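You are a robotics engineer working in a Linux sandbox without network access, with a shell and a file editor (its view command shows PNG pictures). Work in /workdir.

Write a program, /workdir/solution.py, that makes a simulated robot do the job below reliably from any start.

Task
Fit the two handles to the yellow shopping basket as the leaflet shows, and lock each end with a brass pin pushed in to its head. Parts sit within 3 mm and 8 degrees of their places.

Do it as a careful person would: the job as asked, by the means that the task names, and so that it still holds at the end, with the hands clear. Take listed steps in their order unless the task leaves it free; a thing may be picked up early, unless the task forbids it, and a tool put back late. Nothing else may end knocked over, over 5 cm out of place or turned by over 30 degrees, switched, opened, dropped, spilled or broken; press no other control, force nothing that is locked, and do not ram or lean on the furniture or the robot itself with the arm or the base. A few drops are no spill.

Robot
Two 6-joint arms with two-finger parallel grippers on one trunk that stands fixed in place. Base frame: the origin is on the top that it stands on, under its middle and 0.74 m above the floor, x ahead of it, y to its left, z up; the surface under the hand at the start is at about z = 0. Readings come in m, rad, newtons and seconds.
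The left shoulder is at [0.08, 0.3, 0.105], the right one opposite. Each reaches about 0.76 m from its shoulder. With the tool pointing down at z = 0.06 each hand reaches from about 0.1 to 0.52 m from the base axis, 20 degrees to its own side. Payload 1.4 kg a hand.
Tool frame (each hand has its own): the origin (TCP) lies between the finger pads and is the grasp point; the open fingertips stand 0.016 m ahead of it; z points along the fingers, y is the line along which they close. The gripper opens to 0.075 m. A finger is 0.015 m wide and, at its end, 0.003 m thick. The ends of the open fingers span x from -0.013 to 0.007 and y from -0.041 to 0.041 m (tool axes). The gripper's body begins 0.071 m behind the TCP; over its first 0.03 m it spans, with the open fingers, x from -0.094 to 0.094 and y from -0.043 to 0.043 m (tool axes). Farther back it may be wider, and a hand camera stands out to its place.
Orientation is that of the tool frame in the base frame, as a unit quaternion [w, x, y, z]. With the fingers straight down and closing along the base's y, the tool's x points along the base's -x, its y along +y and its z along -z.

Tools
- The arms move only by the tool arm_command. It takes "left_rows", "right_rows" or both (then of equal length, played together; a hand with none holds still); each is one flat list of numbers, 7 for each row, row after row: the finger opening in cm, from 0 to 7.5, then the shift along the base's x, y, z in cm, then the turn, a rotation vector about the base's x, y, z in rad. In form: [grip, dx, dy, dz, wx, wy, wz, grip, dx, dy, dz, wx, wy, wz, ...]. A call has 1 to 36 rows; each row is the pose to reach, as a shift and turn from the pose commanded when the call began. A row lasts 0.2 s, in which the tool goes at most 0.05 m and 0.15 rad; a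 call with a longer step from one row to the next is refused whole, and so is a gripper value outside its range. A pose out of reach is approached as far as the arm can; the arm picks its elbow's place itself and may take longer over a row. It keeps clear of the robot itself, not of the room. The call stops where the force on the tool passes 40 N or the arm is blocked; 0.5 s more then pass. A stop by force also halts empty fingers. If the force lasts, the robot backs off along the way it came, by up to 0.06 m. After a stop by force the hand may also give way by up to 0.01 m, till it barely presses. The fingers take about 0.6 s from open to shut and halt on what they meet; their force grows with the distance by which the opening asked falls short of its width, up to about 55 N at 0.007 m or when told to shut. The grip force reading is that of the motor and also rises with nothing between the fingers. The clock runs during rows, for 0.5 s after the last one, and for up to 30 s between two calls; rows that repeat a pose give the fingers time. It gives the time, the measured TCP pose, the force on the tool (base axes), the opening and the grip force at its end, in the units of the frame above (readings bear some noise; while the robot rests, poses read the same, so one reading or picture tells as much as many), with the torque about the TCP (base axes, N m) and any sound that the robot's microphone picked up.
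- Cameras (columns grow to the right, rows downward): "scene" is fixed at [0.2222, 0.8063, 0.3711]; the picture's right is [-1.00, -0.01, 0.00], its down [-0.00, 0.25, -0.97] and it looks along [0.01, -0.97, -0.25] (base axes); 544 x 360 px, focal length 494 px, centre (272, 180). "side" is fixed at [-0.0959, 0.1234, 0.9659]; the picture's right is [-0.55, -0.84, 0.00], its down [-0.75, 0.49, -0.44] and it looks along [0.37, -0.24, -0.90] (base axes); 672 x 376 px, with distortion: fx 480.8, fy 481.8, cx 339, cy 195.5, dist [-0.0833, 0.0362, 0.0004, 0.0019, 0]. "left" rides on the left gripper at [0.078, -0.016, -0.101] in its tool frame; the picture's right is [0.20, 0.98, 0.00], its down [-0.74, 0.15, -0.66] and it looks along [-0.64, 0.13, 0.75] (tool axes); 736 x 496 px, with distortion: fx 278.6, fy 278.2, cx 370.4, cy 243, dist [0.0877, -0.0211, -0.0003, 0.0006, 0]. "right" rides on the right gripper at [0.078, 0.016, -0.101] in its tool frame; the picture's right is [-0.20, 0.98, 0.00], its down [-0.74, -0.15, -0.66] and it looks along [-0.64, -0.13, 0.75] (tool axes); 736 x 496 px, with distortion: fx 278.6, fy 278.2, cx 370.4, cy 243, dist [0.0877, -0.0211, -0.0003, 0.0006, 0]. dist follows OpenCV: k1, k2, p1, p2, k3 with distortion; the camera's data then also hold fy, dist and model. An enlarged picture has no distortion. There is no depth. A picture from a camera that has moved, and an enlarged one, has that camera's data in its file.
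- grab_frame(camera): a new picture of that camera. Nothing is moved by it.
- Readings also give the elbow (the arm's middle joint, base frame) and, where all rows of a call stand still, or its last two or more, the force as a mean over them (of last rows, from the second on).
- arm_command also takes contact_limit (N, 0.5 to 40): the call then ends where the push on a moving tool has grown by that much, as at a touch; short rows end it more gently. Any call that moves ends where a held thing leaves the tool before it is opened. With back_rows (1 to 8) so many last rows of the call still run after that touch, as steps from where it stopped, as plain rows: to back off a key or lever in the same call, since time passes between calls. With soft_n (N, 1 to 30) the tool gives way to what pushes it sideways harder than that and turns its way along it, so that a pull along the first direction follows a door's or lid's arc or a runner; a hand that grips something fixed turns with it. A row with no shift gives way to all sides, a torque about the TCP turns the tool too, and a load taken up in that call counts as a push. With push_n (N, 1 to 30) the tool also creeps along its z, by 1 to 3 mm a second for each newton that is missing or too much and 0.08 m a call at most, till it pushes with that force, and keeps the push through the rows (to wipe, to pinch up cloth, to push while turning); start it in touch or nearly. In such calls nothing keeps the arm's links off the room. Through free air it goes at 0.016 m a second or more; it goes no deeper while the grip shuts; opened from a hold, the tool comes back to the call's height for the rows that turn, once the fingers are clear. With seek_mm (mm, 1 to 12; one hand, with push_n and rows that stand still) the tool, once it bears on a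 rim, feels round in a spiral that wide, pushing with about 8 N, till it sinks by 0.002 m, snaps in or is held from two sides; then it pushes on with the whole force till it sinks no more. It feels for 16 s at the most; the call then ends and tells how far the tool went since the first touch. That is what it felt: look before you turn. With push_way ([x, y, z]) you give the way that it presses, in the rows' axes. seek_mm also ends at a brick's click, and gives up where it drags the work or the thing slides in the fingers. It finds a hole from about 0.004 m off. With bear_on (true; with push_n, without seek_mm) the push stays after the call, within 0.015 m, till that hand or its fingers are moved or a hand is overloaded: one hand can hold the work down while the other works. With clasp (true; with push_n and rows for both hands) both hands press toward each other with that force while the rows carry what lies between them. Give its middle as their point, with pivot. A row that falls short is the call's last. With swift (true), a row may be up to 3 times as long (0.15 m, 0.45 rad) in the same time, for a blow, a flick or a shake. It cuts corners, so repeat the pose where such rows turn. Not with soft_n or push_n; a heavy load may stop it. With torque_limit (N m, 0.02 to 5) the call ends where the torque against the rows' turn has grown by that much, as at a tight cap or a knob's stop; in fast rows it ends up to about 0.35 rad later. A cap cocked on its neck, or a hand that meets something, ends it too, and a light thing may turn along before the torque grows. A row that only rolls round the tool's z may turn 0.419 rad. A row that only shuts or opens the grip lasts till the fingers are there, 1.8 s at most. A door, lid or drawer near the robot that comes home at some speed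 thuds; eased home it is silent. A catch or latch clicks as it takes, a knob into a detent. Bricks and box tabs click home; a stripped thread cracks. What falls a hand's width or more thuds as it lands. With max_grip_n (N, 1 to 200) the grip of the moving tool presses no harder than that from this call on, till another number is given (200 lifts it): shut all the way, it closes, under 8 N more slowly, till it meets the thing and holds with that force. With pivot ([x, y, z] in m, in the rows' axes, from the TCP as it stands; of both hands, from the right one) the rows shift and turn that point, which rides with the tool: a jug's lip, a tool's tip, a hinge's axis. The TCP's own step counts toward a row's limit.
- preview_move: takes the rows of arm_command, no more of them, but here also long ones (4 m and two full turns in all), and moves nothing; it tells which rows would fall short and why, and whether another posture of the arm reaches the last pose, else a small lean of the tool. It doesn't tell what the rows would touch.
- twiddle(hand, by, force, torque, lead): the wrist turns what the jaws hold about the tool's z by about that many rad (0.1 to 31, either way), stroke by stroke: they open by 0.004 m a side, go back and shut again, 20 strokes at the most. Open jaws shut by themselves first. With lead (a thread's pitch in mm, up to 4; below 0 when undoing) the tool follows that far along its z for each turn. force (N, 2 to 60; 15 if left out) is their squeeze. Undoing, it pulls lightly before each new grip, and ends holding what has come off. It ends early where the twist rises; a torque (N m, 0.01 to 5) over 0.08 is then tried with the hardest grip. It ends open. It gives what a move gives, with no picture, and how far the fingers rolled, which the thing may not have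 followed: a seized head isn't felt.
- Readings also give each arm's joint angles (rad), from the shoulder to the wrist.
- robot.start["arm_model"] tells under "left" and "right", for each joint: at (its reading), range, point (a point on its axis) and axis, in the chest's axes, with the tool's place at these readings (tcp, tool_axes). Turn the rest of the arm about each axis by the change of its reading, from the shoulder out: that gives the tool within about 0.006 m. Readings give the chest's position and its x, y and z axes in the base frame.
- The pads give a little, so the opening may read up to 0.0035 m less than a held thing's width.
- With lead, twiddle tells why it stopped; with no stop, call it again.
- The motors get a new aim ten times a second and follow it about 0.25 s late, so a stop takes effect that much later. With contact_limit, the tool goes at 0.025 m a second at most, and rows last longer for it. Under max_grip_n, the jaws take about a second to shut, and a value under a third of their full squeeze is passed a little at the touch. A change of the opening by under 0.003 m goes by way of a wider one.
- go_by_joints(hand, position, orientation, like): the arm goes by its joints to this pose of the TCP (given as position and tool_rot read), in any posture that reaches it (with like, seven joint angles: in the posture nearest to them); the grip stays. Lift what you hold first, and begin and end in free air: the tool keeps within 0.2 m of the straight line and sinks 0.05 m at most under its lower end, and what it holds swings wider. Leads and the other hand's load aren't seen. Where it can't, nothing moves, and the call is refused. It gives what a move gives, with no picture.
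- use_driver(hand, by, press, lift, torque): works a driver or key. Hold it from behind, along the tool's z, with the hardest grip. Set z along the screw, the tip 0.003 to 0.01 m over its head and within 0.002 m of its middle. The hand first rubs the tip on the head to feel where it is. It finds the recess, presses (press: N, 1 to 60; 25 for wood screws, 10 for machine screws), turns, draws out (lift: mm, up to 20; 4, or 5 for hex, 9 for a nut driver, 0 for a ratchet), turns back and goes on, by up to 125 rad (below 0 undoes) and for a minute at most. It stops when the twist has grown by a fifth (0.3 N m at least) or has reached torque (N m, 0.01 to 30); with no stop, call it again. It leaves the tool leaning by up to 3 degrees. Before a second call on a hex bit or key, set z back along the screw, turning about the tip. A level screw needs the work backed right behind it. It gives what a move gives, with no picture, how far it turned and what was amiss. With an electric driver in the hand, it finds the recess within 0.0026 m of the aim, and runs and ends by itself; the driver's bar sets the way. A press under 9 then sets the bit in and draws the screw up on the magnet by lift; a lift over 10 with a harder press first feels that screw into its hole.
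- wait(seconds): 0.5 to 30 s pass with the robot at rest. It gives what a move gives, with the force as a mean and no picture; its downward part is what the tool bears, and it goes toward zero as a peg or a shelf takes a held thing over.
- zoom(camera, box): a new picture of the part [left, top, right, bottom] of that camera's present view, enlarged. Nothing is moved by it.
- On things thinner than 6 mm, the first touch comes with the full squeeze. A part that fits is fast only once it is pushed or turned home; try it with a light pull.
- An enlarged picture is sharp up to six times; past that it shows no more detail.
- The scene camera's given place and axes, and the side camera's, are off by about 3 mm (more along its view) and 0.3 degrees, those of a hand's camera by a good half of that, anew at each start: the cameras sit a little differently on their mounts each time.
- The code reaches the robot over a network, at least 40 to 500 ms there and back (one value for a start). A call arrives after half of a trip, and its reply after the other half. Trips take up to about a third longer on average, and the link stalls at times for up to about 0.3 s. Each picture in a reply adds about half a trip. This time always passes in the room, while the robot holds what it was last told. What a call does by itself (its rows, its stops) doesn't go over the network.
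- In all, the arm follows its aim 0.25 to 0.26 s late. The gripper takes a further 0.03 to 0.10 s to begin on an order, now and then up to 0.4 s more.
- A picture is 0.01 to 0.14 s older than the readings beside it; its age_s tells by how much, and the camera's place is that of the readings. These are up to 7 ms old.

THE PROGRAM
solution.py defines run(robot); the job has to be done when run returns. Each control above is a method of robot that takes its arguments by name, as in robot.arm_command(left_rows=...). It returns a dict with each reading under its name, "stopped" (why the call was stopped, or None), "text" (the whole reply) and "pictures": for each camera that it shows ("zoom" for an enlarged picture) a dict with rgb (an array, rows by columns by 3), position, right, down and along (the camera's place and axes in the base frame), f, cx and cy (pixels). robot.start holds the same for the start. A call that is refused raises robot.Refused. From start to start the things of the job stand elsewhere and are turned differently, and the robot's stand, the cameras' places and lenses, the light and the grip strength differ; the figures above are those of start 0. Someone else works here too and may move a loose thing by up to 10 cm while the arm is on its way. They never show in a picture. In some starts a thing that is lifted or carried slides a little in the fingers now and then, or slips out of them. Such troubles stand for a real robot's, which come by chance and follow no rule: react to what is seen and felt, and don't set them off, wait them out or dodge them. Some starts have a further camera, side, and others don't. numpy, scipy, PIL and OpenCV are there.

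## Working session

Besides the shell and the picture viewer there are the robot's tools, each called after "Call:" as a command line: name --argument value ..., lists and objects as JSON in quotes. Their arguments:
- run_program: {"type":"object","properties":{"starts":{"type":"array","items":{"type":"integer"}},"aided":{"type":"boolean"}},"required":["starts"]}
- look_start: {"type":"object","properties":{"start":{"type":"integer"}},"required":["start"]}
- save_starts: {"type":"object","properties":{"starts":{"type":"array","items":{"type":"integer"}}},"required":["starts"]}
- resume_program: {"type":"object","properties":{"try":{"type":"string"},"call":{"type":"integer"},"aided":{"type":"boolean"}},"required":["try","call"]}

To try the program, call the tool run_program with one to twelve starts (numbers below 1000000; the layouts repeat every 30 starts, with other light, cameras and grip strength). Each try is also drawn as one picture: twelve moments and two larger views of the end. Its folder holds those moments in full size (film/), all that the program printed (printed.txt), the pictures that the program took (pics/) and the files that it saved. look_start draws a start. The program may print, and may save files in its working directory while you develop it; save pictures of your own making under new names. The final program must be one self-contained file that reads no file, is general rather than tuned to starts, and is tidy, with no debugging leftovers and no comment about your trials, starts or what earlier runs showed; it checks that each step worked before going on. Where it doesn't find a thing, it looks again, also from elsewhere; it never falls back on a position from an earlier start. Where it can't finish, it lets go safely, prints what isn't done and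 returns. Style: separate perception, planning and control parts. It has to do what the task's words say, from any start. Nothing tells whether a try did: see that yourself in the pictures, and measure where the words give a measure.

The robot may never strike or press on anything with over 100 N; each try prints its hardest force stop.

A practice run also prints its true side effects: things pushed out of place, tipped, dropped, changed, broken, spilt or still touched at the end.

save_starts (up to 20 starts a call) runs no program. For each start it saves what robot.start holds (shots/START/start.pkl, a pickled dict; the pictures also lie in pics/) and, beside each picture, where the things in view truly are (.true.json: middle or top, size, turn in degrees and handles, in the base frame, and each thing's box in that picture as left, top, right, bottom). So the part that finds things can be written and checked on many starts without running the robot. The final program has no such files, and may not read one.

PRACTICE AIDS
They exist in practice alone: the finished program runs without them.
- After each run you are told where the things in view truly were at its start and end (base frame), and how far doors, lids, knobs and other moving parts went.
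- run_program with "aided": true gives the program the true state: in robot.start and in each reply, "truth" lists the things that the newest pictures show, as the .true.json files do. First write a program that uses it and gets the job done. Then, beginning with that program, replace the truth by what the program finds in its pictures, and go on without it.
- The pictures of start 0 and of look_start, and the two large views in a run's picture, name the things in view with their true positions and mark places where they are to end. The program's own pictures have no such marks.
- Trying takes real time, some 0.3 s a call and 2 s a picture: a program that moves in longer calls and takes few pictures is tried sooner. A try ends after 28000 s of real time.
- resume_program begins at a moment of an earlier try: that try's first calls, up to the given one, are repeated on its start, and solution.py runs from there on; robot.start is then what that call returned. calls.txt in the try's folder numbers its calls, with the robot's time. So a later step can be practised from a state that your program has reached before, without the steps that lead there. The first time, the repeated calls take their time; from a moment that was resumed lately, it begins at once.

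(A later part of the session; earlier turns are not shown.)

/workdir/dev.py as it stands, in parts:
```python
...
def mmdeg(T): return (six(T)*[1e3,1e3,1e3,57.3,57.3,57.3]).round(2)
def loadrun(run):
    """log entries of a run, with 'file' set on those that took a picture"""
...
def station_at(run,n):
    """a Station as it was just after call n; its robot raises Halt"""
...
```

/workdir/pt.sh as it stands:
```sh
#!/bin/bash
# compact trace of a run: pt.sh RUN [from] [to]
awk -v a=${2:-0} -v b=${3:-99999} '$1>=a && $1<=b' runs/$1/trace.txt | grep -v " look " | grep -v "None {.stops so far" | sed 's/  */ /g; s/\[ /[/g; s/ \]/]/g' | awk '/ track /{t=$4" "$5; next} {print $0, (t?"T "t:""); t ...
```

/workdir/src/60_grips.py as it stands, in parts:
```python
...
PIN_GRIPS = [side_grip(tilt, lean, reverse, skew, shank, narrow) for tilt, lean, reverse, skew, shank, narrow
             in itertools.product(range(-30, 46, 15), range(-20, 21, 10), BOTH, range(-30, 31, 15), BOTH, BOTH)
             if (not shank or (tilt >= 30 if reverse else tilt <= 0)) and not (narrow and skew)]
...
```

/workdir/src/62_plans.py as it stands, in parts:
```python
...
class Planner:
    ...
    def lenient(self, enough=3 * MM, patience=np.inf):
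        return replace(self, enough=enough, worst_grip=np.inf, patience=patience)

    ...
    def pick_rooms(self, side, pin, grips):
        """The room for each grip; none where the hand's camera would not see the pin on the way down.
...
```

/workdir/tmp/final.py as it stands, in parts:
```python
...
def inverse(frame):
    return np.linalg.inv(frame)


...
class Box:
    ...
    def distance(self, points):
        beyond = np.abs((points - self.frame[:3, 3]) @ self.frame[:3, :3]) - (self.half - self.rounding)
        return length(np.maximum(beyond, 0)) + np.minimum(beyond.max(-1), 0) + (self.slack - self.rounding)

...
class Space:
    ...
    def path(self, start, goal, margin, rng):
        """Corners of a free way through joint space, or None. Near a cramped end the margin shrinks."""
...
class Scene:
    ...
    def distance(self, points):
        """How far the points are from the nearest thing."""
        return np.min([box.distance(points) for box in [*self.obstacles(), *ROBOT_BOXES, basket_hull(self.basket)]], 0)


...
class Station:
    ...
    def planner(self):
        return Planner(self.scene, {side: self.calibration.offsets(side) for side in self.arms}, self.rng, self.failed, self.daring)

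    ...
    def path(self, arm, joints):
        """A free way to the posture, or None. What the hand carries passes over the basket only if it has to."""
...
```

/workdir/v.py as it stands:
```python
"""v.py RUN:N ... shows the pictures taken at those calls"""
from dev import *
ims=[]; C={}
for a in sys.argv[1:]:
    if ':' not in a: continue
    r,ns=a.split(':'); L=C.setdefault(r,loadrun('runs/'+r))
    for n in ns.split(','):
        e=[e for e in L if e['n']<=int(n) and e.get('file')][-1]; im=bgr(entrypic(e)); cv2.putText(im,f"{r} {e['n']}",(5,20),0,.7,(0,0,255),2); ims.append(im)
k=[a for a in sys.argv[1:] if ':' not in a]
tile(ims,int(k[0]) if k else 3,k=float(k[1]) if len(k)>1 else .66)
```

Call:
run_program --starts '[143,173,131,139,130,132,138,141,123,137,134,142]' --aided true

```text
start 143: the program ran to its end; ended at 905 s after 544 calls; force stops 0; side effects: none; picture: runs/037_start143/film.png
truly, at the start (base frame, m): shopping basket middle [0.255, -0.07, 0.055], turned 2.0 degrees; basket handle middle [0.26, 0.135, 0.065], turned -90.0 degrees; brass pin middle [0.128, 0.073, 0.006], turned -115.0 degrees; brass pin middle [0.198, 0.214, 0.006], turned -91.0 degrees; basket handle middle [0.239, -0.228, 0.065], turned -91.0 degrees; brass pin middle [0.224, -0.317, 0.005], turned 135.0 degrees; brass pin middle [0.222, -0.363, 0.006], turned -10.0 degrees; wing nut middle [0.325, 0.295, 0.01], turned -20.0 degrees; wing nut middle [0.325, 0.37, 0.01], turned -70.0 degrees; strap guide middle [0.265, 0.27, 0.017], turned -90.0 degrees; brass spacer middle [0.265, 0.325, 0.011], turned -90.0 degrees; brass spacer middle [0.265, 0.375, 0.011], turned -90.0 degrees; handle holder middle [0.239, -0.253, 0.012], turned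 -91.0 degrees; handle holder middle [0.26, 0.16, 0.012], turned -90.0 degrees; roller middle [0.2, 0.285, 0.011], turned -90.0 degrees; roller middle [0.2, 0.355, 0.011], turned -90.0 degrees
truly, at the end (base frame, m): shopping basket middle [0.248, -0.068, 0.055], turned -8.0 degrees; basket handle middle [0.328, -0.079, 0.133], turned 172.0 degrees; brass pin middle [0.167, -0.006, 0.089], turned -98.0 degrees; brass pin middle [0.328, -0.13, 0.089], turned 80.0 degrees; basket handle middle [0.168, -0.057, 0.133], turned -8.0 degrees; brass pin middle [0.343, -0.031, 0.089], turned 80.0 degrees; brass pin middle [0.153, -0.106, 0.089], turned -97.0 degrees; strap guide middle [0.265, 0.27, 0.017], turned -90.0 degrees; brass spacer middle [0.265, 0.325, 0.011], turned -90.0 degrees; brass spacer middle [0.265, 0.375, 0.011], turned -90.0 degrees; wing nut middle [0.325, 0.295, 0.01], turned -20.0 degrees; wing nut middle [0.325, 0.37, 0.01], turned -70.0 degrees; handle holder middle [0.239, -0.253, 0.012], turned -91.0 degrees; roller middle [0.2, 0.355, 0.011], turned -90.0 degrees; roller middle [0.2, 0.285, 0.011], turned -90.0 degrees; handle holder middle [0.26, 0.16, 0.012], turned -90.0 degrees
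Trouble: something is in the right hand's way. 403
While clearing the right hand: a pose is beyond the right arm's reach.
Both handles are fitted and locked.
real 1115 s cpu 56 calls 544 sim 904.8

start 173: the program ran to its end; ended at 719 s after 563 calls; force stops 0; side effects: none; picture: runs/037_start173/film.png
truly, at the start (base frame, m): shopping basket middle [0.255, -0.07, 0.055], turned 2.0 degrees; basket handle middle [0.26, 0.135, 0.065], turned -90.0 degrees; brass pin middle [0.128, 0.073, 0.006], turned -115.0 degrees; brass pin middle [0.198, 0.214, 0.006], turned -91.0 degrees; basket handle middle [0.239, -0.228, 0.065], turned -91.0 degrees; brass pin middle [0.224, -0.317, 0.005], turned 135.0 degrees; brass pin middle [0.222, -0.363, 0.006], turned -10.0 degrees; wing nut middle [0.325, 0.295, 0.01], turned -20.0 degrees; wing nut middle [0.325, 0.37, 0.01], turned -70.0 degrees; strap guide middle [0.265, 0.27, 0.017], turned -90.0 degrees; brass spacer middle [0.265, 0.375, 0.011], turned -90.0 degrees; handle holder middle [0.239, -0.253, 0.012], turned -91.0 degrees; handle holder middle [0.26, 0.16, 0.012], turned -90.0 degrees; roller middle [0.2, 0.285, 0.011], turned -90.0 degrees; cover plate middle [0.376, 0.56, 0.017], turned -90.0 degrees; leaflet middle [0.516, -0.038, 0.133], turned -93.0 degrees
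truly, at the end (base frame, m): shopping basket middle [0.224, -0.074, 0.055], turned 5.0 degrees; basket handle middle [0.305, -0.067, 0.133], turned -175.0 degrees; brass pin middle [0.131, -0.031, 0.089], turned -85.0 degrees; brass pin middle [0.317, -0.116, 0.089], turned 95.0 degrees; basket handle middle [0.144, -0.081, 0.133], turned 5.0 degrees; brass pin middle [0.308, -0.016, 0.089], turned 82.0 degrees; brass pin middle [0.14, -0.131, 0.089], turned -84.0 degrees; strap guide middle [0.265, 0.27, 0.017], turned -90.0 degrees; brass spacer middle [0.265, 0.325, 0.011], turned -90.0 degrees; brass spacer middle [0.265, 0.375, 0.011], turned -90.0 degrees; wing nut middle [0.325, 0.295, 0.01], turned -20.0 degrees; wing nut middle [0.325, 0.37, 0.01], turned -70.0 degrees; roller middle [0.2, 0.355, 0.011], turned -90.0 degrees; roller middle [0.2, 0.285, 0.011], turned -90.0 degrees; handle holder middle [0.239, -0.252, 0.012], turned -91.0 degrees; handle holder middle [0.261, 0.158, 0.012], turned -89.0 degrees
Trouble: something is in the left hand's way. 380
Trouble: something is in the left hand's way. 431
Both handles are fitted and locked.
real 1060 s cpu 78 calls 563 sim 719.1

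start 131: the program ran to its end; ended at 531 s after 471 calls; force stops 0; side effects: none; picture: runs/037_start131/film.png
truly, at the start (base frame, m): shopping basket middle [0.223, -0.03, 0.055], turned -116.0 degrees; basket handle middle [0.26, 0.135, 0.065], turned -90.0 degrees; brass pin middle [0.143, 0.204, 0.006], turned -120.0 degrees; brass pin middle [0.456, 0.138, 0.006], turned 45.0 degrees; basket handle middle [0.23, -0.204, 0.065], turned -84.0 degrees; brass pin middle [0.355, -0.215, 0.006], turned -119.0 degrees; brass pin middle [0.336, -0.342, 0.006], turned 121.0 degrees; wing nut middle [0.325, 0.295, 0.01], turned -20.0 degrees; wing nut middle [0.325, 0.37, 0.01], turned -70.0 degrees; brass spacer middle [0.265, 0.375, 0.011], turned -90.0 degrees; handle holder middle [0.233, -0.229, 0.012], turned -84.0 degrees; handle holder middle [0.26, 0.16, 0.012], turned -90.0 degrees; leaflet middle [0.534, -0.12, 0.133], turned -95.0 degrees; roller middle [0.2, 0.285, 0.011], turned -90.0 degrees; roller middle [0.2, 0.355, 0.011], turned -90.0 degrees; cover plate middle [0.376, 0.56, 0.017], turned -90.0 degrees
truly, at the end (base frame, m): shopping basket middle [0.235, -0.028, 0.055], turned -95.0 degrees; basket handle middle [0.241, 0.052, 0.133], turned -95.0 degrees; brass pin middle [0.277, -0.121, 0.089], turned -7.0 degrees; brass pin middle [0.178, -0.113, 0.089], turned -5.0 degrees; basket handle middle [0.229, -0.109, 0.133], turned -95.0 degrees; brass pin middle [0.291, 0.056, 0.089], turned 176.0 degrees; brass pin middle [0.192, 0.064, 0.089], turned 179.0 degrees; strap guide middle [0.265, 0.27, 0.017], turned -90.0 degrees; brass spacer middle [0.265, 0.375, 0.011], turned -90.0 degrees; wing nut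 middle [0.325, 0.295, 0.01], turned -20.0 degrees; wing nut middle [0.325, 0.37, 0.01], turned -70.0 degrees; roller middle [0.2, 0.355, 0.011], turned -90.0 degrees; roller middle [0.2, 0.285, 0.011], turned -90.0 degrees; handle holder middle [0.233, -0.229, 0.012], turned -84.0 degrees; handle holder middle [0.26, 0.16, 0.012], turned -90.0 degrees; cover plate middle [0.376, 0.56, 0.017], turned -90.0 degrees
Both handles are fitted and locked.
real 828 s cpu 37 calls 471 sim 531.2

start 139: the program ran to its end; ended at 563 s after 498 calls; force stops 0; side effects: none; picture: runs/037_start139/film.png
truly, at the start (base frame, m): shopping basket middle [0.255, 0.007, 0.055], turned -61.0 degrees; basket handle middle [0.26, 0.185, 0.065], turned -90.0 degrees; brass pin middle [0.058, 0.139, 0.006], turned -148.0 degrees; brass pin middle [0.392, 0.19, 0.006], turned -14.0 degrees; basket handle middle [0.26, -0.165, 0.065], turned -90.0 degrees; brass pin middle [0.105, -0.156, 0.006], turned -42.0 degrees; brass pin middle [0.436, -0.233, 0.006], turned 85.0 degrees; wing nut middle [0.325, 0.345, 0.01], turned -20.0 degrees; strap guide middle [0.265, 0.32, 0.017], turned -90.0 degrees; wing nut middle [0.325, 0.42, 0.01], turned -70.0 degrees; brass spacer middle [0.265, 0.375, 0.011], turned -90.0 degrees; handle holder middle [0.26, 0.21, 0.012], turned -90.0 degrees; handle holder middle [0.26, -0.19, 0.012], turned -90.0 degrees; roller middle [0.2, 0.335, 0.011], turned -90.0 degrees; leaflet middle [0.564, 0.086, 0.133], turned -100.0 degrees; cover plate middle [0.376, 0.61, 0.017], turned -90.0 degrees
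truly, at the end (base frame, m): shopping basket middle [0.257, 0.003, 0.055], turned -79.0 degrees; basket handle middle [0.241, 0.082, 0.133], turned -79.0 degrees; brass pin middle [0.289, 0.099, 0.089], turned -170.0 degrees; brass pin middle [0.225, -0.094, 0.089], turned 9.0 degrees; basket handle middle [0.272, -0.077, 0.133], turned -79.0 degrees; brass pin middle [0.191, 0.08, 0.089], turned -171.0 degrees; brass pin middle [0.323, -0.075, 0.089], turned 9.0 degrees; strap guide middle [0.265, 0.32, 0.017], turned -90.0 degrees; brass spacer middle [0.265, 0.375, 0.011], turned -90.0 degrees; wing nut middle [0.325, 0.345, 0.01], turned -20.0 degrees; roller middle [0.2, 0.335, 0.011], turned -90.0 degrees; handle holder middle [0.259, 0.21, 0.012], turned -90.0 degrees; wing nut middle [0.325, 0.42, 0.01], turned -70.0 degrees; roller middle [0.2, 0.405, 0.011], turned -90.0 degrees; handle holder middle [0.26, -0.19, 0.012], turned -90.0 degrees; cover plate middle [0.376, 0.61, 0.017], turned -90.0 degrees
Both handles are fitted and locked.
real 867 s cpu 38 calls 498 sim 563.4

start 130: the program ran to its end; ended at 552 s after 465 calls; force stops 0; side effects: none; picture: runs/037_start130/film.png
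truly, at the start (base frame, m): shopping basket middle [0.197, -0.026, 0.055], turned 4.0 degrees; basket handle middle [0.26, 0.135, 0.065], turned -90.0 degrees; brass pin middle [0.069, 0.061, 0.006], turned -169.0 degrees; brass pin middle [0.361, 0.285, 0.006], turned 13.0 degrees; basket handle middle [0.236, -0.25, 0.065], turned -87.0 degrees; brass pin middle [0.199, -0.186, 0.006], turned 89.0 degrees; brass pin middle [0.302, -0.335, 0.005], turned 98.0 degrees; wing nut middle [0.325, 0.295, 0.01], turned -20.0 degrees; wing nut middle [0.325, 0.37, 0.01], turned -70.0 degrees; strap guide middle [0.265, 0.27, 0.017], turned -90.0 degrees; brass spacer middle [0.265, 0.325, 0.011], turned -90.0 degrees; brass spacer middle [0.265, 0.375, 0.011], turned -90.0 degrees; handle holder middle [0.238, -0.275, 0.012], turned -87.0 degrees; handle holder middle [0.26, 0.16, 0.012], turned -90.0 degrees; roller middle [0.2, 0.285, 0.011], turned -90.0 degrees; roller middle [0.2, 0.355, 0.011], turned -90.0 degrees
truly, at the end (base frame, m): shopping basket middle [0.188, -0.031, 0.055], turned 1.0 degrees; basket handle middle [0.269, -0.03, 0.133], turned -179.0 degrees; brass pin middle [0.1, -0.082, 0.089], turned -90.0 degrees; basket handle middle [0.107, -0.033, 0.133], turned 1.0 degrees; brass pin middle [0.277, -0.08, 0.089], turned 91.0 degrees; brass pin middle [0.276, 0.02, 0.089], turned -95.0 degrees; strap guide middle [0.265, 0.27, 0.017], turned -90.0 degrees; brass spacer middle [0.265, 0.325, 0.011], turned -90.0 degrees; brass spacer middle [0.265, 0.375, 0.011], turned -90.0 degrees; wing nut middle [0.325, 0.295, 0.01], turned -20.0 degrees; handle holder middle [0.238, -0.275, 0.012], turned -87.0 degrees; wing nut middle [0.325, 0.37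, 0.01], turned -70.0 degrees; roller middle [0.2, 0.355, 0.011], turned -90.0 degrees; roller middle [0.2, 0.285, 0.011], turned -90.0 degrees; handle holder middle [0.26, 0.16, 0.012], turned -90.0 degrees; cover plate middle [0.376, 0.56, 0.017], turned -90.0 degrees
Both handles are fitted and locked.
real 859 s cpu 42 calls 465 sim 552.2

start 132: the program ran to its end; ended at 668 s after 545 calls; force stops 0; side effects: none; picture: runs/037_start132/film.png
truly, at the start (base frame, m): shopping basket middle [0.272, -0.024, 0.055], turned -83.0 degrees; basket handle middle [0.353, 0.168, 0.065], turned -96.0 degrees; brass pin middle [0.104, 0.002, 0.006], turned -180.0 degrees; brass pin middle [0.374, 0.142, 0.022], turned 174.0 degrees; basket handle middle [0.263, -0.223, 0.065], turned -93.0 degrees; brass pin middle [0.321, -0.16, 0.006], turned -134.0 degrees; brass pin middle [0.245, -0.34, 0.006], turned 48.0 degrees; wing nut middle [0.325, 0.295, 0.01], turned -20.0 degrees; wing nut middle [0.325, 0.37, 0.01], turned -70.0 degrees; handle holder middle [0.356, 0.192, 0.012], turned -96.0 degrees; strap guide middle [0.265, 0.27, 0.017], turned -90.0 degrees; brass spacer middle [0.265, 0.325, 0.011], turned -90.0 degrees; handle holder middle [0.261, -0.248, 0.012], turned -93.0 degrees; brass spacer middle [0.265, 0.375, 0.011], turned -90.0 degrees; roller middle [0.2, 0.285, 0.011], turned -90.0 degrees; roller middle [0.2, 0.355, 0.011], turned -90.0 degrees
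truly, at the end (base frame, m): shopping basket middle [0.274, 0.008, 0.055], turned -80.0 degrees; basket handle middle [0.261, 0.088, 0.133], turned -80.0 degrees; brass pin middle [0.24, -0.087, 0.089], turned 9.0 degrees; brass pin middle [0.309, 0.104, 0.089], turned 7.0 degrees; basket handle middle [0.288, -0.071, 0.133], turned -80.0 degrees; brass pin middle [0.21, 0.087, 0.089], turned -168.0 degrees; brass pin middle [0.338, -0.071, 0.089], turned 10.0 degrees; strap guide middle [0.265, 0.27, 0.017], turned -90.0 degrees; brass spacer middle [0.265, 0.325, 0.011], turned -90.0 degrees; brass spacer middle [0.265, 0.375, 0.011], turned -90.0 degrees; roller middle [0.2, 0.355, 0.011], turned -90.0 degrees; wing nut middle [0.325, 0.295, 0.01], turned -20.0 degrees; wing nut middle [0.325, 0.37, 0.01], turned -70.0 degrees; roller middle [0.2, 0.285, 0.011], turned -90.0 degrees; handle holder middle [0.261, -0.248, 0.012], turned -93.0 degrees; handle holder middle [0.355, 0.193, 0.012], turned -96.0 degrees
Trouble: something is in the right hand's way. 116
Both handles are fitted and locked.
real 1007 s cpu 42 calls 545 sim 667.5

start 138: the program ran to its end; ended at 506 s after 466 calls; force stops 0; side effects: none; picture: runs/037_start138/film.png
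truly, at the start (base frame, m): shopping basket middle [0.285, 0.009, 0.055], turned -93.0 degrees; basket handle middle [0.228, 0.159, 0.065], turned -87.0 degrees; brass pin middle [0.067, 0.159, 0.006], turned 116.0 degrees; brass pin middle [0.11, 0.22, 0.006], turned -23.0 degrees; basket handle middle [0.226, -0.194, 0.065], turned -107.0 degrees; brass pin middle [0.085, -0.015, 0.006], turned 124.0 degrees; brass pin middle [0.346, -0.229, 0.006], turned -157.0 degrees; wing nut middle [0.275, 0.345, 0.01], turned -20.0 degrees; wing nut middle [0.275, 0.42, 0.01], turned -70.0 degrees; strap guide middle [0.215, 0.32, 0.017], turned -90.0 degrees; brass spacer middle [0.215, 0.375, 0.011], turned -90.0 degrees; handle holder middle [0.219, -0.218, 0.012], turned -107.0 degrees; handle holder middle [0.227, 0.184, 0.012], turned -87.0 degrees; brass spacer middle [0.215, 0.425, 0.011], turned -90.0 degrees; roller middle [0.15, 0.335, 0.011], turned -90.0 degrees; roller middle [0.15, 0.405, 0.011], turned -90.0 degrees
truly, at the end (base frame, m): shopping basket middle [0.295, -0.013, 0.055], turned -82.0 degrees; basket handle middle [0.284, 0.067, 0.133], turned -82.0 degrees; brass pin middle [0.258, -0.108, 0.089], turned 10.0 degrees; brass pin middle [0.332, 0.081, 0.089], turned -172.0 degrees; basket handle middle [0.306, -0.093, 0.133], turned -82.0 degrees; brass pin middle [0.233, 0.068, 0.089], turned -162.0 degrees; brass pin middle [0.356, -0.094, 0.089], turned 10.0 degrees; strap guide middle [0.215, 0.32, 0.017], turned -90.0 degrees; wing nut middle [0.275, 0.345, 0.01], turned -20.0 degrees; brass spacer middle [0.215, 0.375, 0.011], turned -90.0 degrees; wing nut middle [0.275, 0.42, 0.01], turned -70.0 degrees; brass spacer middle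 [0.215, 0.425, 0.011], turned -90.0 degrees; handle holder middle [0.219, -0.218, 0.012], turned -107.0 degrees; roller middle [0.15, 0.335, 0.011], turned -90.0 degrees; roller middle [0.15, 0.405, 0.011], turned -90.0 degrees; handle holder middle [0.227, 0.184, 0.012], turned -87.0 degrees
Both handles are fitted and locked.
real 853 s cpu 41 calls 466 sim 505.7

start 141: the program ran to its end; ended at 606 s after 483 calls; force stops 0; side effects: none; picture: runs/037_start141/film.png
truly, at the start (base frame, m): shopping basket middle [0.217, 0.015, 0.055], turned 110.0 degrees; basket handle middle [0.267, 0.2, 0.065], turned -85.0 degrees; brass pin middle [0.142, 0.227, 0.006], turned 50.0 degrees; brass pin middle [0.46, 0.202, 0.006], turned -175.0 degrees; basket handle middle [0.304, -0.181, 0.065], turned -93.0 degrees; brass pin middle [0.186, -0.204, 0.006], turned 20.0 degrees; brass pin middle [0.332, -0.262, 0.005], turned 86.0 degrees; wing nut middle [0.325, 0.345, 0.01], turned -20.0 degrees; strap guide middle [0.265, 0.32, 0.017], turned -90.0 degrees; handle holder middle [0.303, -0.206, 0.012], turned -93.0 degrees; wing nut middle [0.325, 0.42, 0.01], turned -70.0 degrees; handle holder middle [0.264, 0.225, 0.012], turned -85.0 degrees; brass spacer middle [0.265, 0.375, 0.011], turned -90.0 degrees; roller middle [0.2, 0.335, 0.011], turned -90.0 degrees; leaflet middle [0.553, -0.114, 0.133], turned -102.0 degrees; roller middle [0.2, 0.405, 0.011], turned -90.0 degrees
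truly, at the end (base frame, m): shopping basket middle [0.215, 0.013, 0.055], turned 110.0 degrees; basket handle middle [0.187, 0.089, 0.133], turned -70.0 degrees; brass pin middle [0.198, -0.087, 0.089], turned 19.0 degrees; brass pin middle [0.231, 0.113, 0.089], turned -160.0 degrees; basket handle middle [0.242, -0.063, 0.133], turned -70.0 degrees; brass pin middle [0.138, 0.08, 0.089], turned -162.0 degrees; brass pin middle [0.292, -0.053, 0.089], turned 19.0 degrees; strap guide middle [0.265, 0.32, 0.017], turned -90.0 degrees; brass spacer middle [0.265, 0.375, 0.011], turned -90.0 degrees; roller middle [0.2, 0.335, 0.011], turned -90.0 degrees; wing nut middle [0.325, 0.345, 0.01], turned -20.0 degrees; brass spacer middle [0.265, 0.425, 0.011], turned -90.0 degrees; roller middle [0.2, 0.405, 0.011], turned -90.0 degrees; handle holder middle [0.303, -0.206, 0.012], turned -93.0 degrees; wing nut middle [0.325, 0.42, 0.01], turned -70.0 degrees; handle holder middle [0.264, 0.225, 0.012], turned -85.0 degrees
Both handles are fitted and locked.
real 919 s cpu 36 calls 483 sim 606.0

start 123: the program ran to its end; ended at 604 s after 546 calls; force stops 0; side effects: none; picture: runs/037_start123/film.png
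truly, at the start (base frame, m): shopping basket middle [0.294, 0.01, 0.055], turned -91.0 degrees; basket handle middle [0.223, 0.222, 0.065], turned -93.0 degrees; brass pin middle [0.162, -0.002, 0.006], turned -169.0 degrees; brass pin middle [0.315, 0.166, 0.006], turned 172.0 degrees; basket handle middle [0.325, -0.198, 0.065], turned -103.0 degrees; brass pin middle [0.065, -0.164, 0.006], turned 54.0 degrees; brass pin middle [0.318, -0.125, 0.006], turned -160.0 degrees; wing nut middle [0.325, 0.345, 0.01], turned -20.0 degrees; handle holder middle [0.32, -0.223, 0.012], turned -103.0 degrees; strap guide middle [0.265, 0.32, 0.017], turned -90.0 degrees; wing nut middle [0.325, 0.42, 0.01], turned -70.0 degrees; brass spacer middle [0.265, 0.375, 0.011], turned -90.0 degrees; handle holder middle [0.225, 0.247, 0.012], turned -93.0 degrees; brass spacer middle [0.265, 0.425, 0.011], turned -90.0 degrees; roller middle [0.2, 0.335, 0.011], turned -90.0 degrees; roller middle [0.2, 0.405, 0.011], turned -90.0 degrees
truly, at the end (base frame, m): shopping basket middle [0.294, 0.009, 0.055], turned -89.0 degrees; basket handle middle [0.293, 0.09, 0.133], turned -89.0 degrees; brass pin middle [0.342, 0.098, 0.089], turned -179.0 degrees; brass pin middle [0.243, 0.097, 0.089], turned -179.0 degrees; basket handle middle [0.296, -0.072, 0.133], turned -89.0 degrees; brass pin middle [0.346, -0.079, 0.089], turned 0.0 degrees; brass pin middle [0.246, -0.08, 0.089], turned 2.0 degrees; strap guide middle [0.265, 0.32, 0.017], turned -90.0 degrees; brass spacer middle [0.265, 0.375, 0.011], turned -90.0 degrees; wing nut middle [0.325, 0.345, 0.01], turned -20.0 degrees; roller middle [0.2, 0.335, 0.011], turned -90.0 degrees; brass spacer middle [0.265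, 0.425, 0.011], turned -90.0 degrees; handle holder middle [0.225, 0.247, 0.012], turned -93.0 degrees; wing nut middle [0.325, 0.42, 0.01], turned -70.0 degrees; handle holder middle [0.319, -0.223, 0.012], turned -103.0 degrees; roller middle [0.2, 0.405, 0.011], turned -90.0 degrees
Both handles are fitted and locked.
real 963 s cpu 42 calls 546 sim 604.4

start 137: the program ran to its end; ended at 567 s after 478 calls; force stops 0; side effects: none; picture: runs/037_start137/film.png
truly, at the start (base frame, m): shopping basket middle [0.21, -0.066, 0.055], turned 88.0 degrees; basket handle middle [0.202, 0.1, 0.065], turned -83.0 degrees; brass pin middle [0.151, 0.225, 0.006], turned 83.0 degrees; brass pin middle [0.36, -0.063, 0.006], turned 58.0 degrees; basket handle middle [0.26, -0.215, 0.065], turned -90.0 degrees; brass pin middle [0.254, -0.34, 0.006], turned -49.0 degrees; brass pin middle [0.372, -0.191, 0.006], turned -21.0 degrees; wing nut middle [0.325, 0.295, 0.01], turned -20.0 degrees; wing nut middle [0.325, 0.37, 0.01], turned -70.0 degrees; strap guide middle [0.265, 0.27, 0.017], turned -90.0 degrees; brass spacer middle [0.265, 0.325, 0.011], turned -90.0 degrees; leaflet middle [0.512, -0.152, 0.133], turned -91.0 degrees; handle holder middle [0.26, -0.24, 0.012], turned -90.0 degrees; roller middle [0.2, 0.285, 0.011], turned -90.0 degrees; roller middle [0.2, 0.355, 0.011], turned -90.0 degrees; handle holder middle [0.199, 0.125, 0.012], turned -83.0 degrees
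truly, at the end (base frame, m): shopping basket middle [0.197, -0.057, 0.055], turned 92.0 degrees; basket handle middle [0.194, 0.023, 0.133], turned -88.0 degrees; brass pin middle [0.243, 0.033, 0.089], turned 179.0 degrees; brass pin middle [0.144, 0.029, 0.089], turned -177.0 degrees; basket handle middle [0.2, -0.138, 0.133], turned -88.0 degrees; brass pin middle [0.25, -0.144, 0.089], turned 2.0 degrees; brass pin middle [0.15, -0.148, 0.089], turned 3.0 degrees; strap guide middle [0.265, 0.27, 0.017], turned -90.0 degrees; brass spacer middle [0.265, 0.325, 0.011], turned -90.0 degrees; handle holder middle [0.26, -0.24, 0.012], turned -90.0 degrees; roller middle [0.2, 0.355, 0.011], turned -90.0 degrees; roller middle [0.2, 0.285, 0.011], turned -90.0 degrees; wing nut middle [0.325, 0.295, 0.01], turned -20.0 degrees; leaflet middle [0.512, -0.152, 0.133], turned -91.0 degrees; handle holder middle [0.199, 0.125, 0.012], turned -83.0 degrees; straightener base middle [0.26, 0.572, 0.03], turned -90.0 degrees
Both handles are fitted and locked.
real 876 s cpu 39 calls 478 sim 567.2

start 134: the program ran to its end; ended at 649 s after 450 calls; force stops 0; side effects: none; picture: runs/037_start134/film.png
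truly, at the start (base frame, m): shopping basket middle [0.173, -0.023, 0.055], turned 178.0 degrees; basket handle middle [0.209, 0.164, 0.065], turned -96.0 degrees; brass pin middle [0.329, 0.26, 0.006], turned -38.0 degrees; brass pin middle [0.355, 0.138, 0.006], turned -37.0 degrees; basket handle middle [0.227, -0.205, 0.065], turned -106.0 degrees; brass pin middle [0.139, -0.188, 0.005], turned 166.0 degrees; brass pin middle [0.366, -0.111, 0.006], turned -17.0 degrees; wing nut middle [0.325, 0.345, 0.01], turned -20.0 degrees; strap guide middle [0.265, 0.32, 0.017], turned -90.0 degrees; wing nut middle [0.325, 0.42, 0.01], turned -70.0 degrees; brass spacer middle [0.265, 0.375, 0.011], turned -90.0 degrees; brass spacer middle [0.265, 0.425, 0.011], turned -90.0 degrees; handle holder middle [0.22, -0.229, 0.012], turned -106.0 degrees; roller middle [0.2, 0.335, 0.011], turned -90.0 degrees; handle holder middle [0.211, 0.189, 0.012], turned -96.0 degrees; roller middle [0.2, 0.405, 0.011], turned -90.0 degrees
truly, at the end (base frame, m): shopping basket middle [0.194, -0.017, 0.055], turned 176.0 degrees; basket handle middle [0.114, -0.011, 0.133], turned 176.0 degrees; brass pin middle [0.287, 0.026, 0.089], turned 84.0 degrees; brass pin middle [0.11, 0.04, 0.089], turned -97.0 degrees; basket handle middle [0.275, -0.023, 0.133], turned -4.0 degrees; brass pin middle [0.279, -0.074, 0.089], turned 98.0 degrees; brass pin middle [0.102, -0.06, 0.089], turned -95.0 degrees; strap guide middle [0.265, 0.32, 0.017], turned -90.0 degrees; brass spacer middle [0.265, 0.375, 0.011], turned -90.0 degrees; wing nut middle [0.325, 0.345, 0.01], turned -20.0 degrees; roller middle [0.2, 0.335, 0.011], turned -90.0 degrees; brass spacer middle [0.265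, 0.425, 0.011], turned -90.0 degrees; handle holder middle [0.22, -0.229, 0.012], turned -106.0 degrees; wing nut middle [0.325, 0.42, 0.01], turned -70.0 degrees; roller middle [0.2, 0.405, 0.011], turned -90.0 degrees; handle holder middle [0.211, 0.189, 0.012], turned -96.0 degrees
Both handles are fitted and locked.
real 930 s cpu 42 calls 450 sim 648.6

start 142: the program ran to its end; ended at 675 s after 514 calls; force stops 0; side effects: none; picture: runs/037_start142/film.png
truly, at the start (base frame, m): shopping basket middle [0.359, -0.049, 0.055], turned -10.0 degrees; basket handle middle [0.26, 0.135, 0.065], turned -90.0 degrees; brass pin middle [0.144, 0.208, 0.006], turned -135.0 degrees; brass pin middle [0.189, 0.002, 0.006], turned 68.0 degrees; basket handle middle [0.329, -0.216, 0.065], turned -87.0 degrees; brass pin middle [0.154, -0.08, 0.005], turned 148.0 degrees; brass pin middle [0.345, -0.381, 0.006], turned 139.0 degrees; wing nut middle [0.325, 0.295, 0.01], turned -20.0 degrees; handle holder middle [0.331, -0.241, 0.012], turned -87.0 degrees; wing nut middle [0.325, 0.37, 0.01], turned -70.0 degrees; strap guide middle [0.265, 0.27, 0.017], turned -90.0 degrees; brass spacer middle [0.265, 0.325, 0.011], turned -90.0 degrees; brass spacer middle [0.265, 0.375, 0.011], turned -90.0 degrees; handle holder middle [0.26, 0.16, 0.012], turned -90.0 degrees; roller middle [0.2, 0.285, 0.011], turned -90.0 degrees; roller middle [0.2, 0.355, 0.011], turned -90.0 degrees
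truly, at the end (base frame, m): shopping basket middle [0.327, -0.036, 0.055], turned 0.0 degrees; basket handle middle [0.246, -0.035, 0.133], turned -180.0 degrees; brass pin middle [0.415, 0.014, 0.089], turned 90.0 degrees; brass pin middle [0.239, -0.086, 0.089], turned -90.0 degrees; basket handle middle [0.408, -0.035, 0.133], turned 0.0 degrees; brass pin middle [0.415, -0.085, 0.089], turned 89.0 degrees; brass pin middle [0.238, 0.014, 0.089], turned -89.0 degrees; strap guide middle [0.265, 0.27, 0.017], turned -90.0 degrees; brass spacer middle [0.265, 0.325, 0.011], turned -90.0 degrees; brass spacer middle [0.265, 0.375, 0.011], turned -90.0 degrees; roller middle [0.2, 0.355, 0.011], turned -90.0 degrees; wing nut middle [0.325, 0.37, 0.01], turned -70.0 degrees; roller middle [0.2, 0.285, 0.011], turned -90.0 degrees; wing nut middle [0.325, 0.295, 0.01], turned -20.0 degrees; handle holder middle [0.33, -0.241, 0.012], turned -87.0 degrees; handle holder middle [0.26, 0.161, 0.012], turned -90.0 degrees
Both handles are fitted and locked.
real 974 s cpu 38 calls 514 sim 674.8
```

```bash
cd /workdir; for x in "143 403" "173 380" "173 431" "132 116"; do set -- $x; echo == $x; grep "STEP" runs/037_start$1/trace.txt | awk -v n=$2 '$1<=n' | tail -1 | cut -c1-150;  W=170 ./pt.sh 037_start$1 $(($2-11)) $(($2+1)); grep "STEP" runs/037_start$1/trace.txt | awk -v n=$2 '$1>n' | head -1 | cut -c1-150; done; cat tmp/q.py; python tmp/q.py 037_start143 399 405 right;python tmp/q.py 037_start173 377 381 left; python v.py 037_start143:400 037_start173:377,428 037_start132:114 2 .8
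```

```text
== 143 403
392 628s STEP insert_pin -1.0 room 0.0069 [  -3.8   -2.3   12.8 -170.     0.     0. ] penalty 0.0021 0.0055
392 slid [2. 0.1 0. 0. 0. 0.2] 
392 STEP insert_pin -1.0 room 0.0069 [-3.8 -2.3 12.8 -170. 0. 0.] penalty 0.0021 0.0055 
396 pin 0.99 103 [180.7 221.5 10. -0. 0.1 1.2] 
401 pin 0.96 98 [182.5 221.3 10.7 -0. 0. 0.9] 
403 TROUBLE something is in the right hand's way 
449 748s STEP shift_pin 1.0 room -1.0 [  8.3  10.   11.4 113.5 113.5 -25.2] penalty 0.0086 0.0055
== 173 380
369 449s STEP shift_pin 1.0 room -1.0 [ -8.3   0.   11.2   0.  150.    0. ] penalty 0.0033 0.0055
369 head 1.00 51 [-0.5 0.5 -0.5 0. -4.4 -1.2] eye [-0.0045 -0.0767 0.1902] [((-50, -89, 89), 93), ((-50, 89, 89), 93), ((49, -89, 89), 93)] 
369 STEP shift_pin 1.0 room -1.0 [-8.3 0. 11.2 0. 150. 0.] penalty 0.0033 0.0055 
373 pin 0.93 91 [182.1 222.7 5.2 -0.1 0.2 0.5] 
378 pin 0.92 89 [182.6 223. 4.6 -0.1 0.2 -0.2] 
380 TROUBLE something is in the left hand's way 
423 524s STEP shift_pin 1.0 room -1.0 [ -5.8   2.3  13.3  -1.9 164.4 -14.4] penalty 0.0059 0.0055
== 173 431
423 524s STEP shift_pin 1.0 room -1.0 [ -5.8   2.3  13.3  -1.9 164.4 -14.4] penalty 0.0059 0.0055
423 STEP shift_pin 1.0 room -1.0 [-5.8 2.3 13.3 -1.9 164.4 -14.4] penalty 0.0059 0.0055 
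426 pin 1.00 102 [180.3 221.7 6.2 -0. 0.1 1.] 
429 pin 1.00 98 [180. 221.9 6.1 -0. 0.1 1.1] 
431 TROUBLE something is in the left hand's way 
473 599s STEP shift_pin -1.0 room -1.0 [  -3.8   -5.4   15.  -160.     0.     0. ] penalty 0.0102 0.0005
== 132 116
109 159s STEP seat_handle -1.0 room 0.022 [ -32.6   -0.   104.4 -163.1    0.   -76.1] penalty 0.0024 0.007
109 handle 0.99 101 [-0.2 0.5 -0.7 0. -0.3 -0.3] 
109 seated -0.0004 [((106, 179, 65), 0), ((0, -81, 133), 0)] 
109 STEP seat_handle -1.0 room 0.022 [-32.6 -0. 104.4 -163.1 0. -76.1] penalty 0.0024 0.007 
114 handle 0.82 77 [1.1 -1.3 0.8 -0.6 -1.6 0.1] 
116 TROUBLE something is in the right hand's way 
164 247s STEP seat_handle 1.0 room 0.0201 [ 11.8   0.  108.8   0.  135.    0. ] penalty 0.006 0.007
import sys; sys.path.insert(0,'/workdir')
from dev import *
def show(run,a,b,h):
  L=loadrun('runs/'+run)
  for e in L:
    if a<=e['n']<=b and e['name']=='arm_command':
        r=e['read']; rows=np.array(e['kw'][h+'_rows']).reshape(-1,7) if h+'_rows' in e['kw'] else None
        print(e['n'],len(rows) if rows is not None else None, rows[-1].round(2) if rows is not None else '', np.array(r[h+'_position']), r[h+'_contact_force'], np.round(r[h+'_joint angles'],2), r.get('stopped'),[k for k in r if 'reach' in k or 'short' in k])
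if __name__=='__main__':
  show(sys.argv[1],int(sys.argv[2]),int(sys.argv[3]),sys.argv[4])
399 1 [ 2.2   0.17  0.02  0.05  0.    0.   -0.  ] [0.1925 0.2091 0.0536] [1.8, 5.4, 1.8] [ 1.38  0.94  0.    0.75  1.31  1.52 -1.76] None []
402 3 [ 2.2   0.15 -0.14 -2.27  0.    0.   -0.01] [0.1922 0.2085 0.0471] [-0.5, 2.1, 7.0] [ 1.38  0.9   0.    0.85  1.24  1.53 -1.76] None []
403 3 [ 2.2  -0.15  0.14  2.27 -0.   -0.    0.01] [0.1925 0.2087 0.051 ] [-0.5, -3.4, -0.4] [ 1.38  0.94  0.    0.75  1.31  1.53 -1.76] None []
404 20 [  2.2   17.07 -45.24  22.99   0.64   0.08  -2.3 ] [ 0.363  -0.2422  0.2826] [1.7, 0.9, 2.3] [ 0.25 -0.09  0.    1.32  1.33  1.56 -0.5 ] None []
405 8 [ 2.2  -9.4  -9.51  2.24  0.29 -0.16 -0.82] [ 0.2687 -0.338   0.3047] [0.9, 0.5, 0.3] [-0.17 -0.48  0.    1.54  1.34  1.58 -0.01] None []
379 3 [ 2.51  0.19 -0.03 -2.13  0.    0.   -0.01] [0.182  0.2041 0.0446] [-6.3, 1.6, 17.4] [ 0.92 -0.72  0.    2.63  0.94  2.04  1.15] None []
380 3 [ 2.51 -0.19  0.03  2.13 -0.   -0.    0.01] [0.1789 0.2065 0.049 ] [0.0, 1.1, -2.2] [ 0.93 -0.72  0.    2.61  0.98  2.04  1.18] None []
381 7 [ 2.51  0.01  0.1   5.3   0.   -0.    0.  ] [0.1787 0.2068 0.1016] [0.6, -0.4, -1.1] [ 0.93 -0.72  0.    2.4   1.19  2.04  1.18] None []
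```

View /workdir/tmp/a.png

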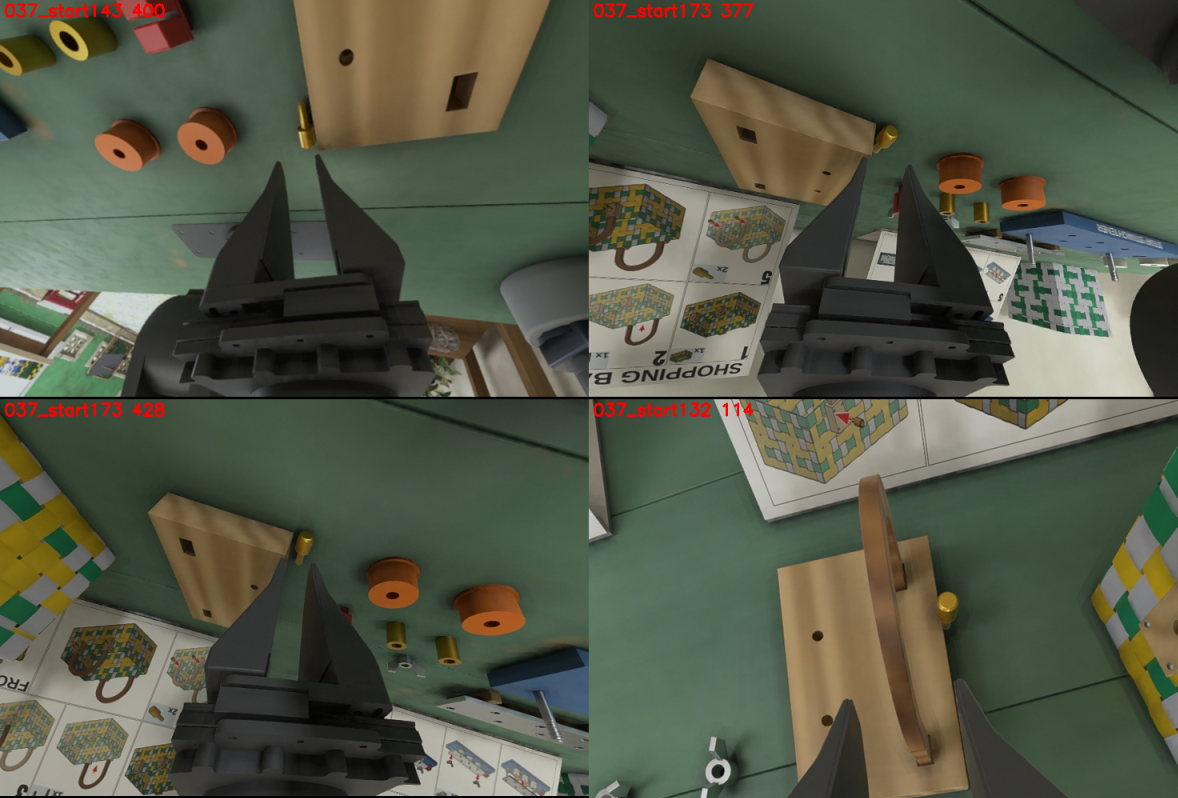

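```bash
cd /workdir; python tmp/q.py 037_start132 110 118 right; cat > tmp/t1.py <<'E'
import sys,time; sys.path.insert(0,'/workdir')
from dev import *
for run,n in (('143',392),('143',449),('173',369),('173',423),('173',473)):
    S=station_at('runs/037_start'+run,n); sc=S.scene
    pin=sc.pins[0]; H=max(sc.holders,key=lambda h:h[1,3])
    print(run,n,'rel',mmdeg(inverse(H)@pin),[int(b.half[2]*1e3) for b in sc.others[3:] if b.distance(pin[:3,3])<.09])
    r=S.planner().lenient(.007).pick_rooms(1,sc.pins[0],PIN_GRIPS)
    for i in np.argsort(-r)[:4]: g=PIN_GRIPS[i]; print('   ',(r[i]*1e3).round(1),round(g.opening,4),round(g.width,4),round(g.penalty*1e3,1),mmdeg(g.open))
L=loadrun('runs/037_start132'); print(L[114]['text'][:900])
E
python tmp/t1.py
```

```text
110 None  [ 0.2749 -0.3281  0.3099] [0.8, 0.1, 0.2] [-0.11 -0.49  0.    1.54  1.31  1.6   0.  ] None []
111 20 [ 3.2   9.36 40.84 -5.38 -1.51  0.01  1.81] [0.3671 0.0789 0.2584] [1.7, 4.7, 2.4] [ 1.15  0.61  0.    0.74  1.33  2.14 -1.31] None []
112 8 [  3.2   -7.18   9.45 -12.73  -0.73  -0.16   0.47] [0.2948 0.1741 0.1325] [-0.2, -3.4, 0.2] [ 1.41  0.97  0.    0.73  1.37  2.43 -1.7 ] None []
115 4 [ 3.2   2.66 -0.09 -1.55 -0.   -0.03  0.  ] [0.3199 0.1733 0.11  ] [0.2, 2.4, 0.6] [ 1.36  0.97  0.    0.84  1.21  2.46 -1.78] None []
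116 2 [ 3.2  -1.33  0.05  0.78  0.    0.02 -0.  ] [0.309  0.1735 0.1185] [0.7, 2.3, 1.0] [ 1.38  0.97  0.    0.8   1.28  2.45 -1.75] None []
117 5 [ 3.2  -2.6   0.22  2.3   0.   -0.    0.  ] [0.2824 0.1759 0.146 ] [-0.5, -1.3, 0.0] [ 1.44  1.01  0.    0.62  1.47  2.45 -1.67] None []
118 19 [  3.2    8.86 -43.96  14.76   1.56  -0.05  -1.71] [ 0.3732 -0.2631  0.2919] [0.8, 1.0, 2.6] [ 0.32 -0.04  0.    1.27  1.36  1.83 -0.52] None []
143 392 rel [-73.52  54.4    5.4    0.     0.    -0.6 ] [100, 48]
    5.1 0.022 0.0108 8.5 [  -3.75   -5.26   14.46 -160.01    0.      0.  ]
    4.8 0.0168 0.0108 6.7 [ -8.28  -2.29  12.99   3.51 149.52  13.08]
    4.8 0.0168 0.0108 11.5 [  -3.75   -4.96   13.62 -160.01    0.      0.  ]
    4.5 0.0168 0.0108 5.9 [ -5.85  -2.34  13.25   1.89 164.43  14.39]
143 449 rel [-69.38  53.75   5.4    0.     0.    -1.02] [60, 56]
    8.7 0.042 0.0304 8.6 [  8.3   10.04  11.43 113.45 113.45 -25.15]
    6.7 0.042 0.0304 8.5 [  8.3    8.74  11.52 116.41 116.41 -20.53]
    6.4 0.0109 0.0049 10.1 [ 17.25   2.1   11.88   0.   179.33 -15.69]
    5.7 0.042 0.0304 7.5 [  8.3    6.54  11.43 113.45 113.45 -25.15]
173 369 rel [-69.45  59.48   5.4    0.     0.    -0.48] [96, 48]
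    6.6 0.042 0.0304 8.1 [  8.3    4.65  11.02 124.73 124.73  -5.45]
    6.1 0.0109 0.0049 10.9 [  21.38   -2.23   12.62    1.89 -164.43  -14.39]
    5.9 0.0251 0.0049 16.0 [  22.71    4.37   15.67  -24.68 -158.88   25.34]
    5.7 0.0251 0.0108 3.3 [ -8.02  -2.01  11.21 -19.6  148.9    5.25]
173 423 rel [-68.3   55.13   5.4    0.     0.    -0.77] [64, 48]
    7.7 0.042 0.0304 8.5 [  8.3    8.74  11.52 116.41 116.41 -20.53]
    7.5 0.0109 0.0049 10.1 [ 17.25   2.1   11.88   0.   179.33 -15.69]
    6.1 0.0109 0.0049 10.9 [  21.38    2.23   12.62   -1.89 -164.43   14.39]
    5.9 0.042 0.0304 7.4 [  8.3    5.24  11.52 116.41 116.41 -20.53]
173 473 rel [-70.57  54.4    5.4    0.     0.    -0.75] [100, 68]
    4.0 0.0168 0.0108 11.5 [  -3.75   -4.96   13.62 -160.01    0.      0.  ]
    4.0 0.022 0.0108 8.5 [  -3.75   -5.26   14.46 -160.01    0.      0.  ]
    3.9 0.0168 0.0108 6.7 [ -8.28  -2.29  12.99   3.51 149.52  13.08]
    3.6 0.0168 0.0108 16.9 [-10.39  -4.69  12.88   9.74 133.32  23.51]
time: 172.3
left_position: [0.2721, 0.3317, 0.3098]
left_tool_rot: [0.372, -0.089, 0.923, 0.028]
left_contact_force: [0.0, -0.1, -1.3]
left_ft_torque: [-0.04, -0.03, 0.01]
left_finger_gap: 0.0749
left_grip_force: 0.1
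left_joint angles: [-0.138, -0.48, 0.0, 1.527, 1.332, 1.595, 0.045]
left_elbow: [-0.0409, 0.2857, 0.3403]
right_position: [0.3199, 0.1733, 0.11]
right_tool_rot: [0.036, 0.902, -0.025, 0.43]
right_contact_force: [0.2, 2.4, 0.6]
right_ft_torque: [-0.04, 0.07, 0.03]
right_finger_gap: 0.0321
right_grip_force: 0.1
right_joint angles: [1.361, 0.974, 0.0, 0.836, 1.211, 2.457, -1.78]
right_elbow: [0.1077, -0.0665, 0.2526]
right joints allow a turn about the tool's z of: [0.524, -0.175]
chest position: [-0.0001, -0.0002, 0.1051]
chest axes: [[1.0, 0.0, 0.0], [0.0, 1.0, 0.0], [0.0, 0.0, 1.0]]
```

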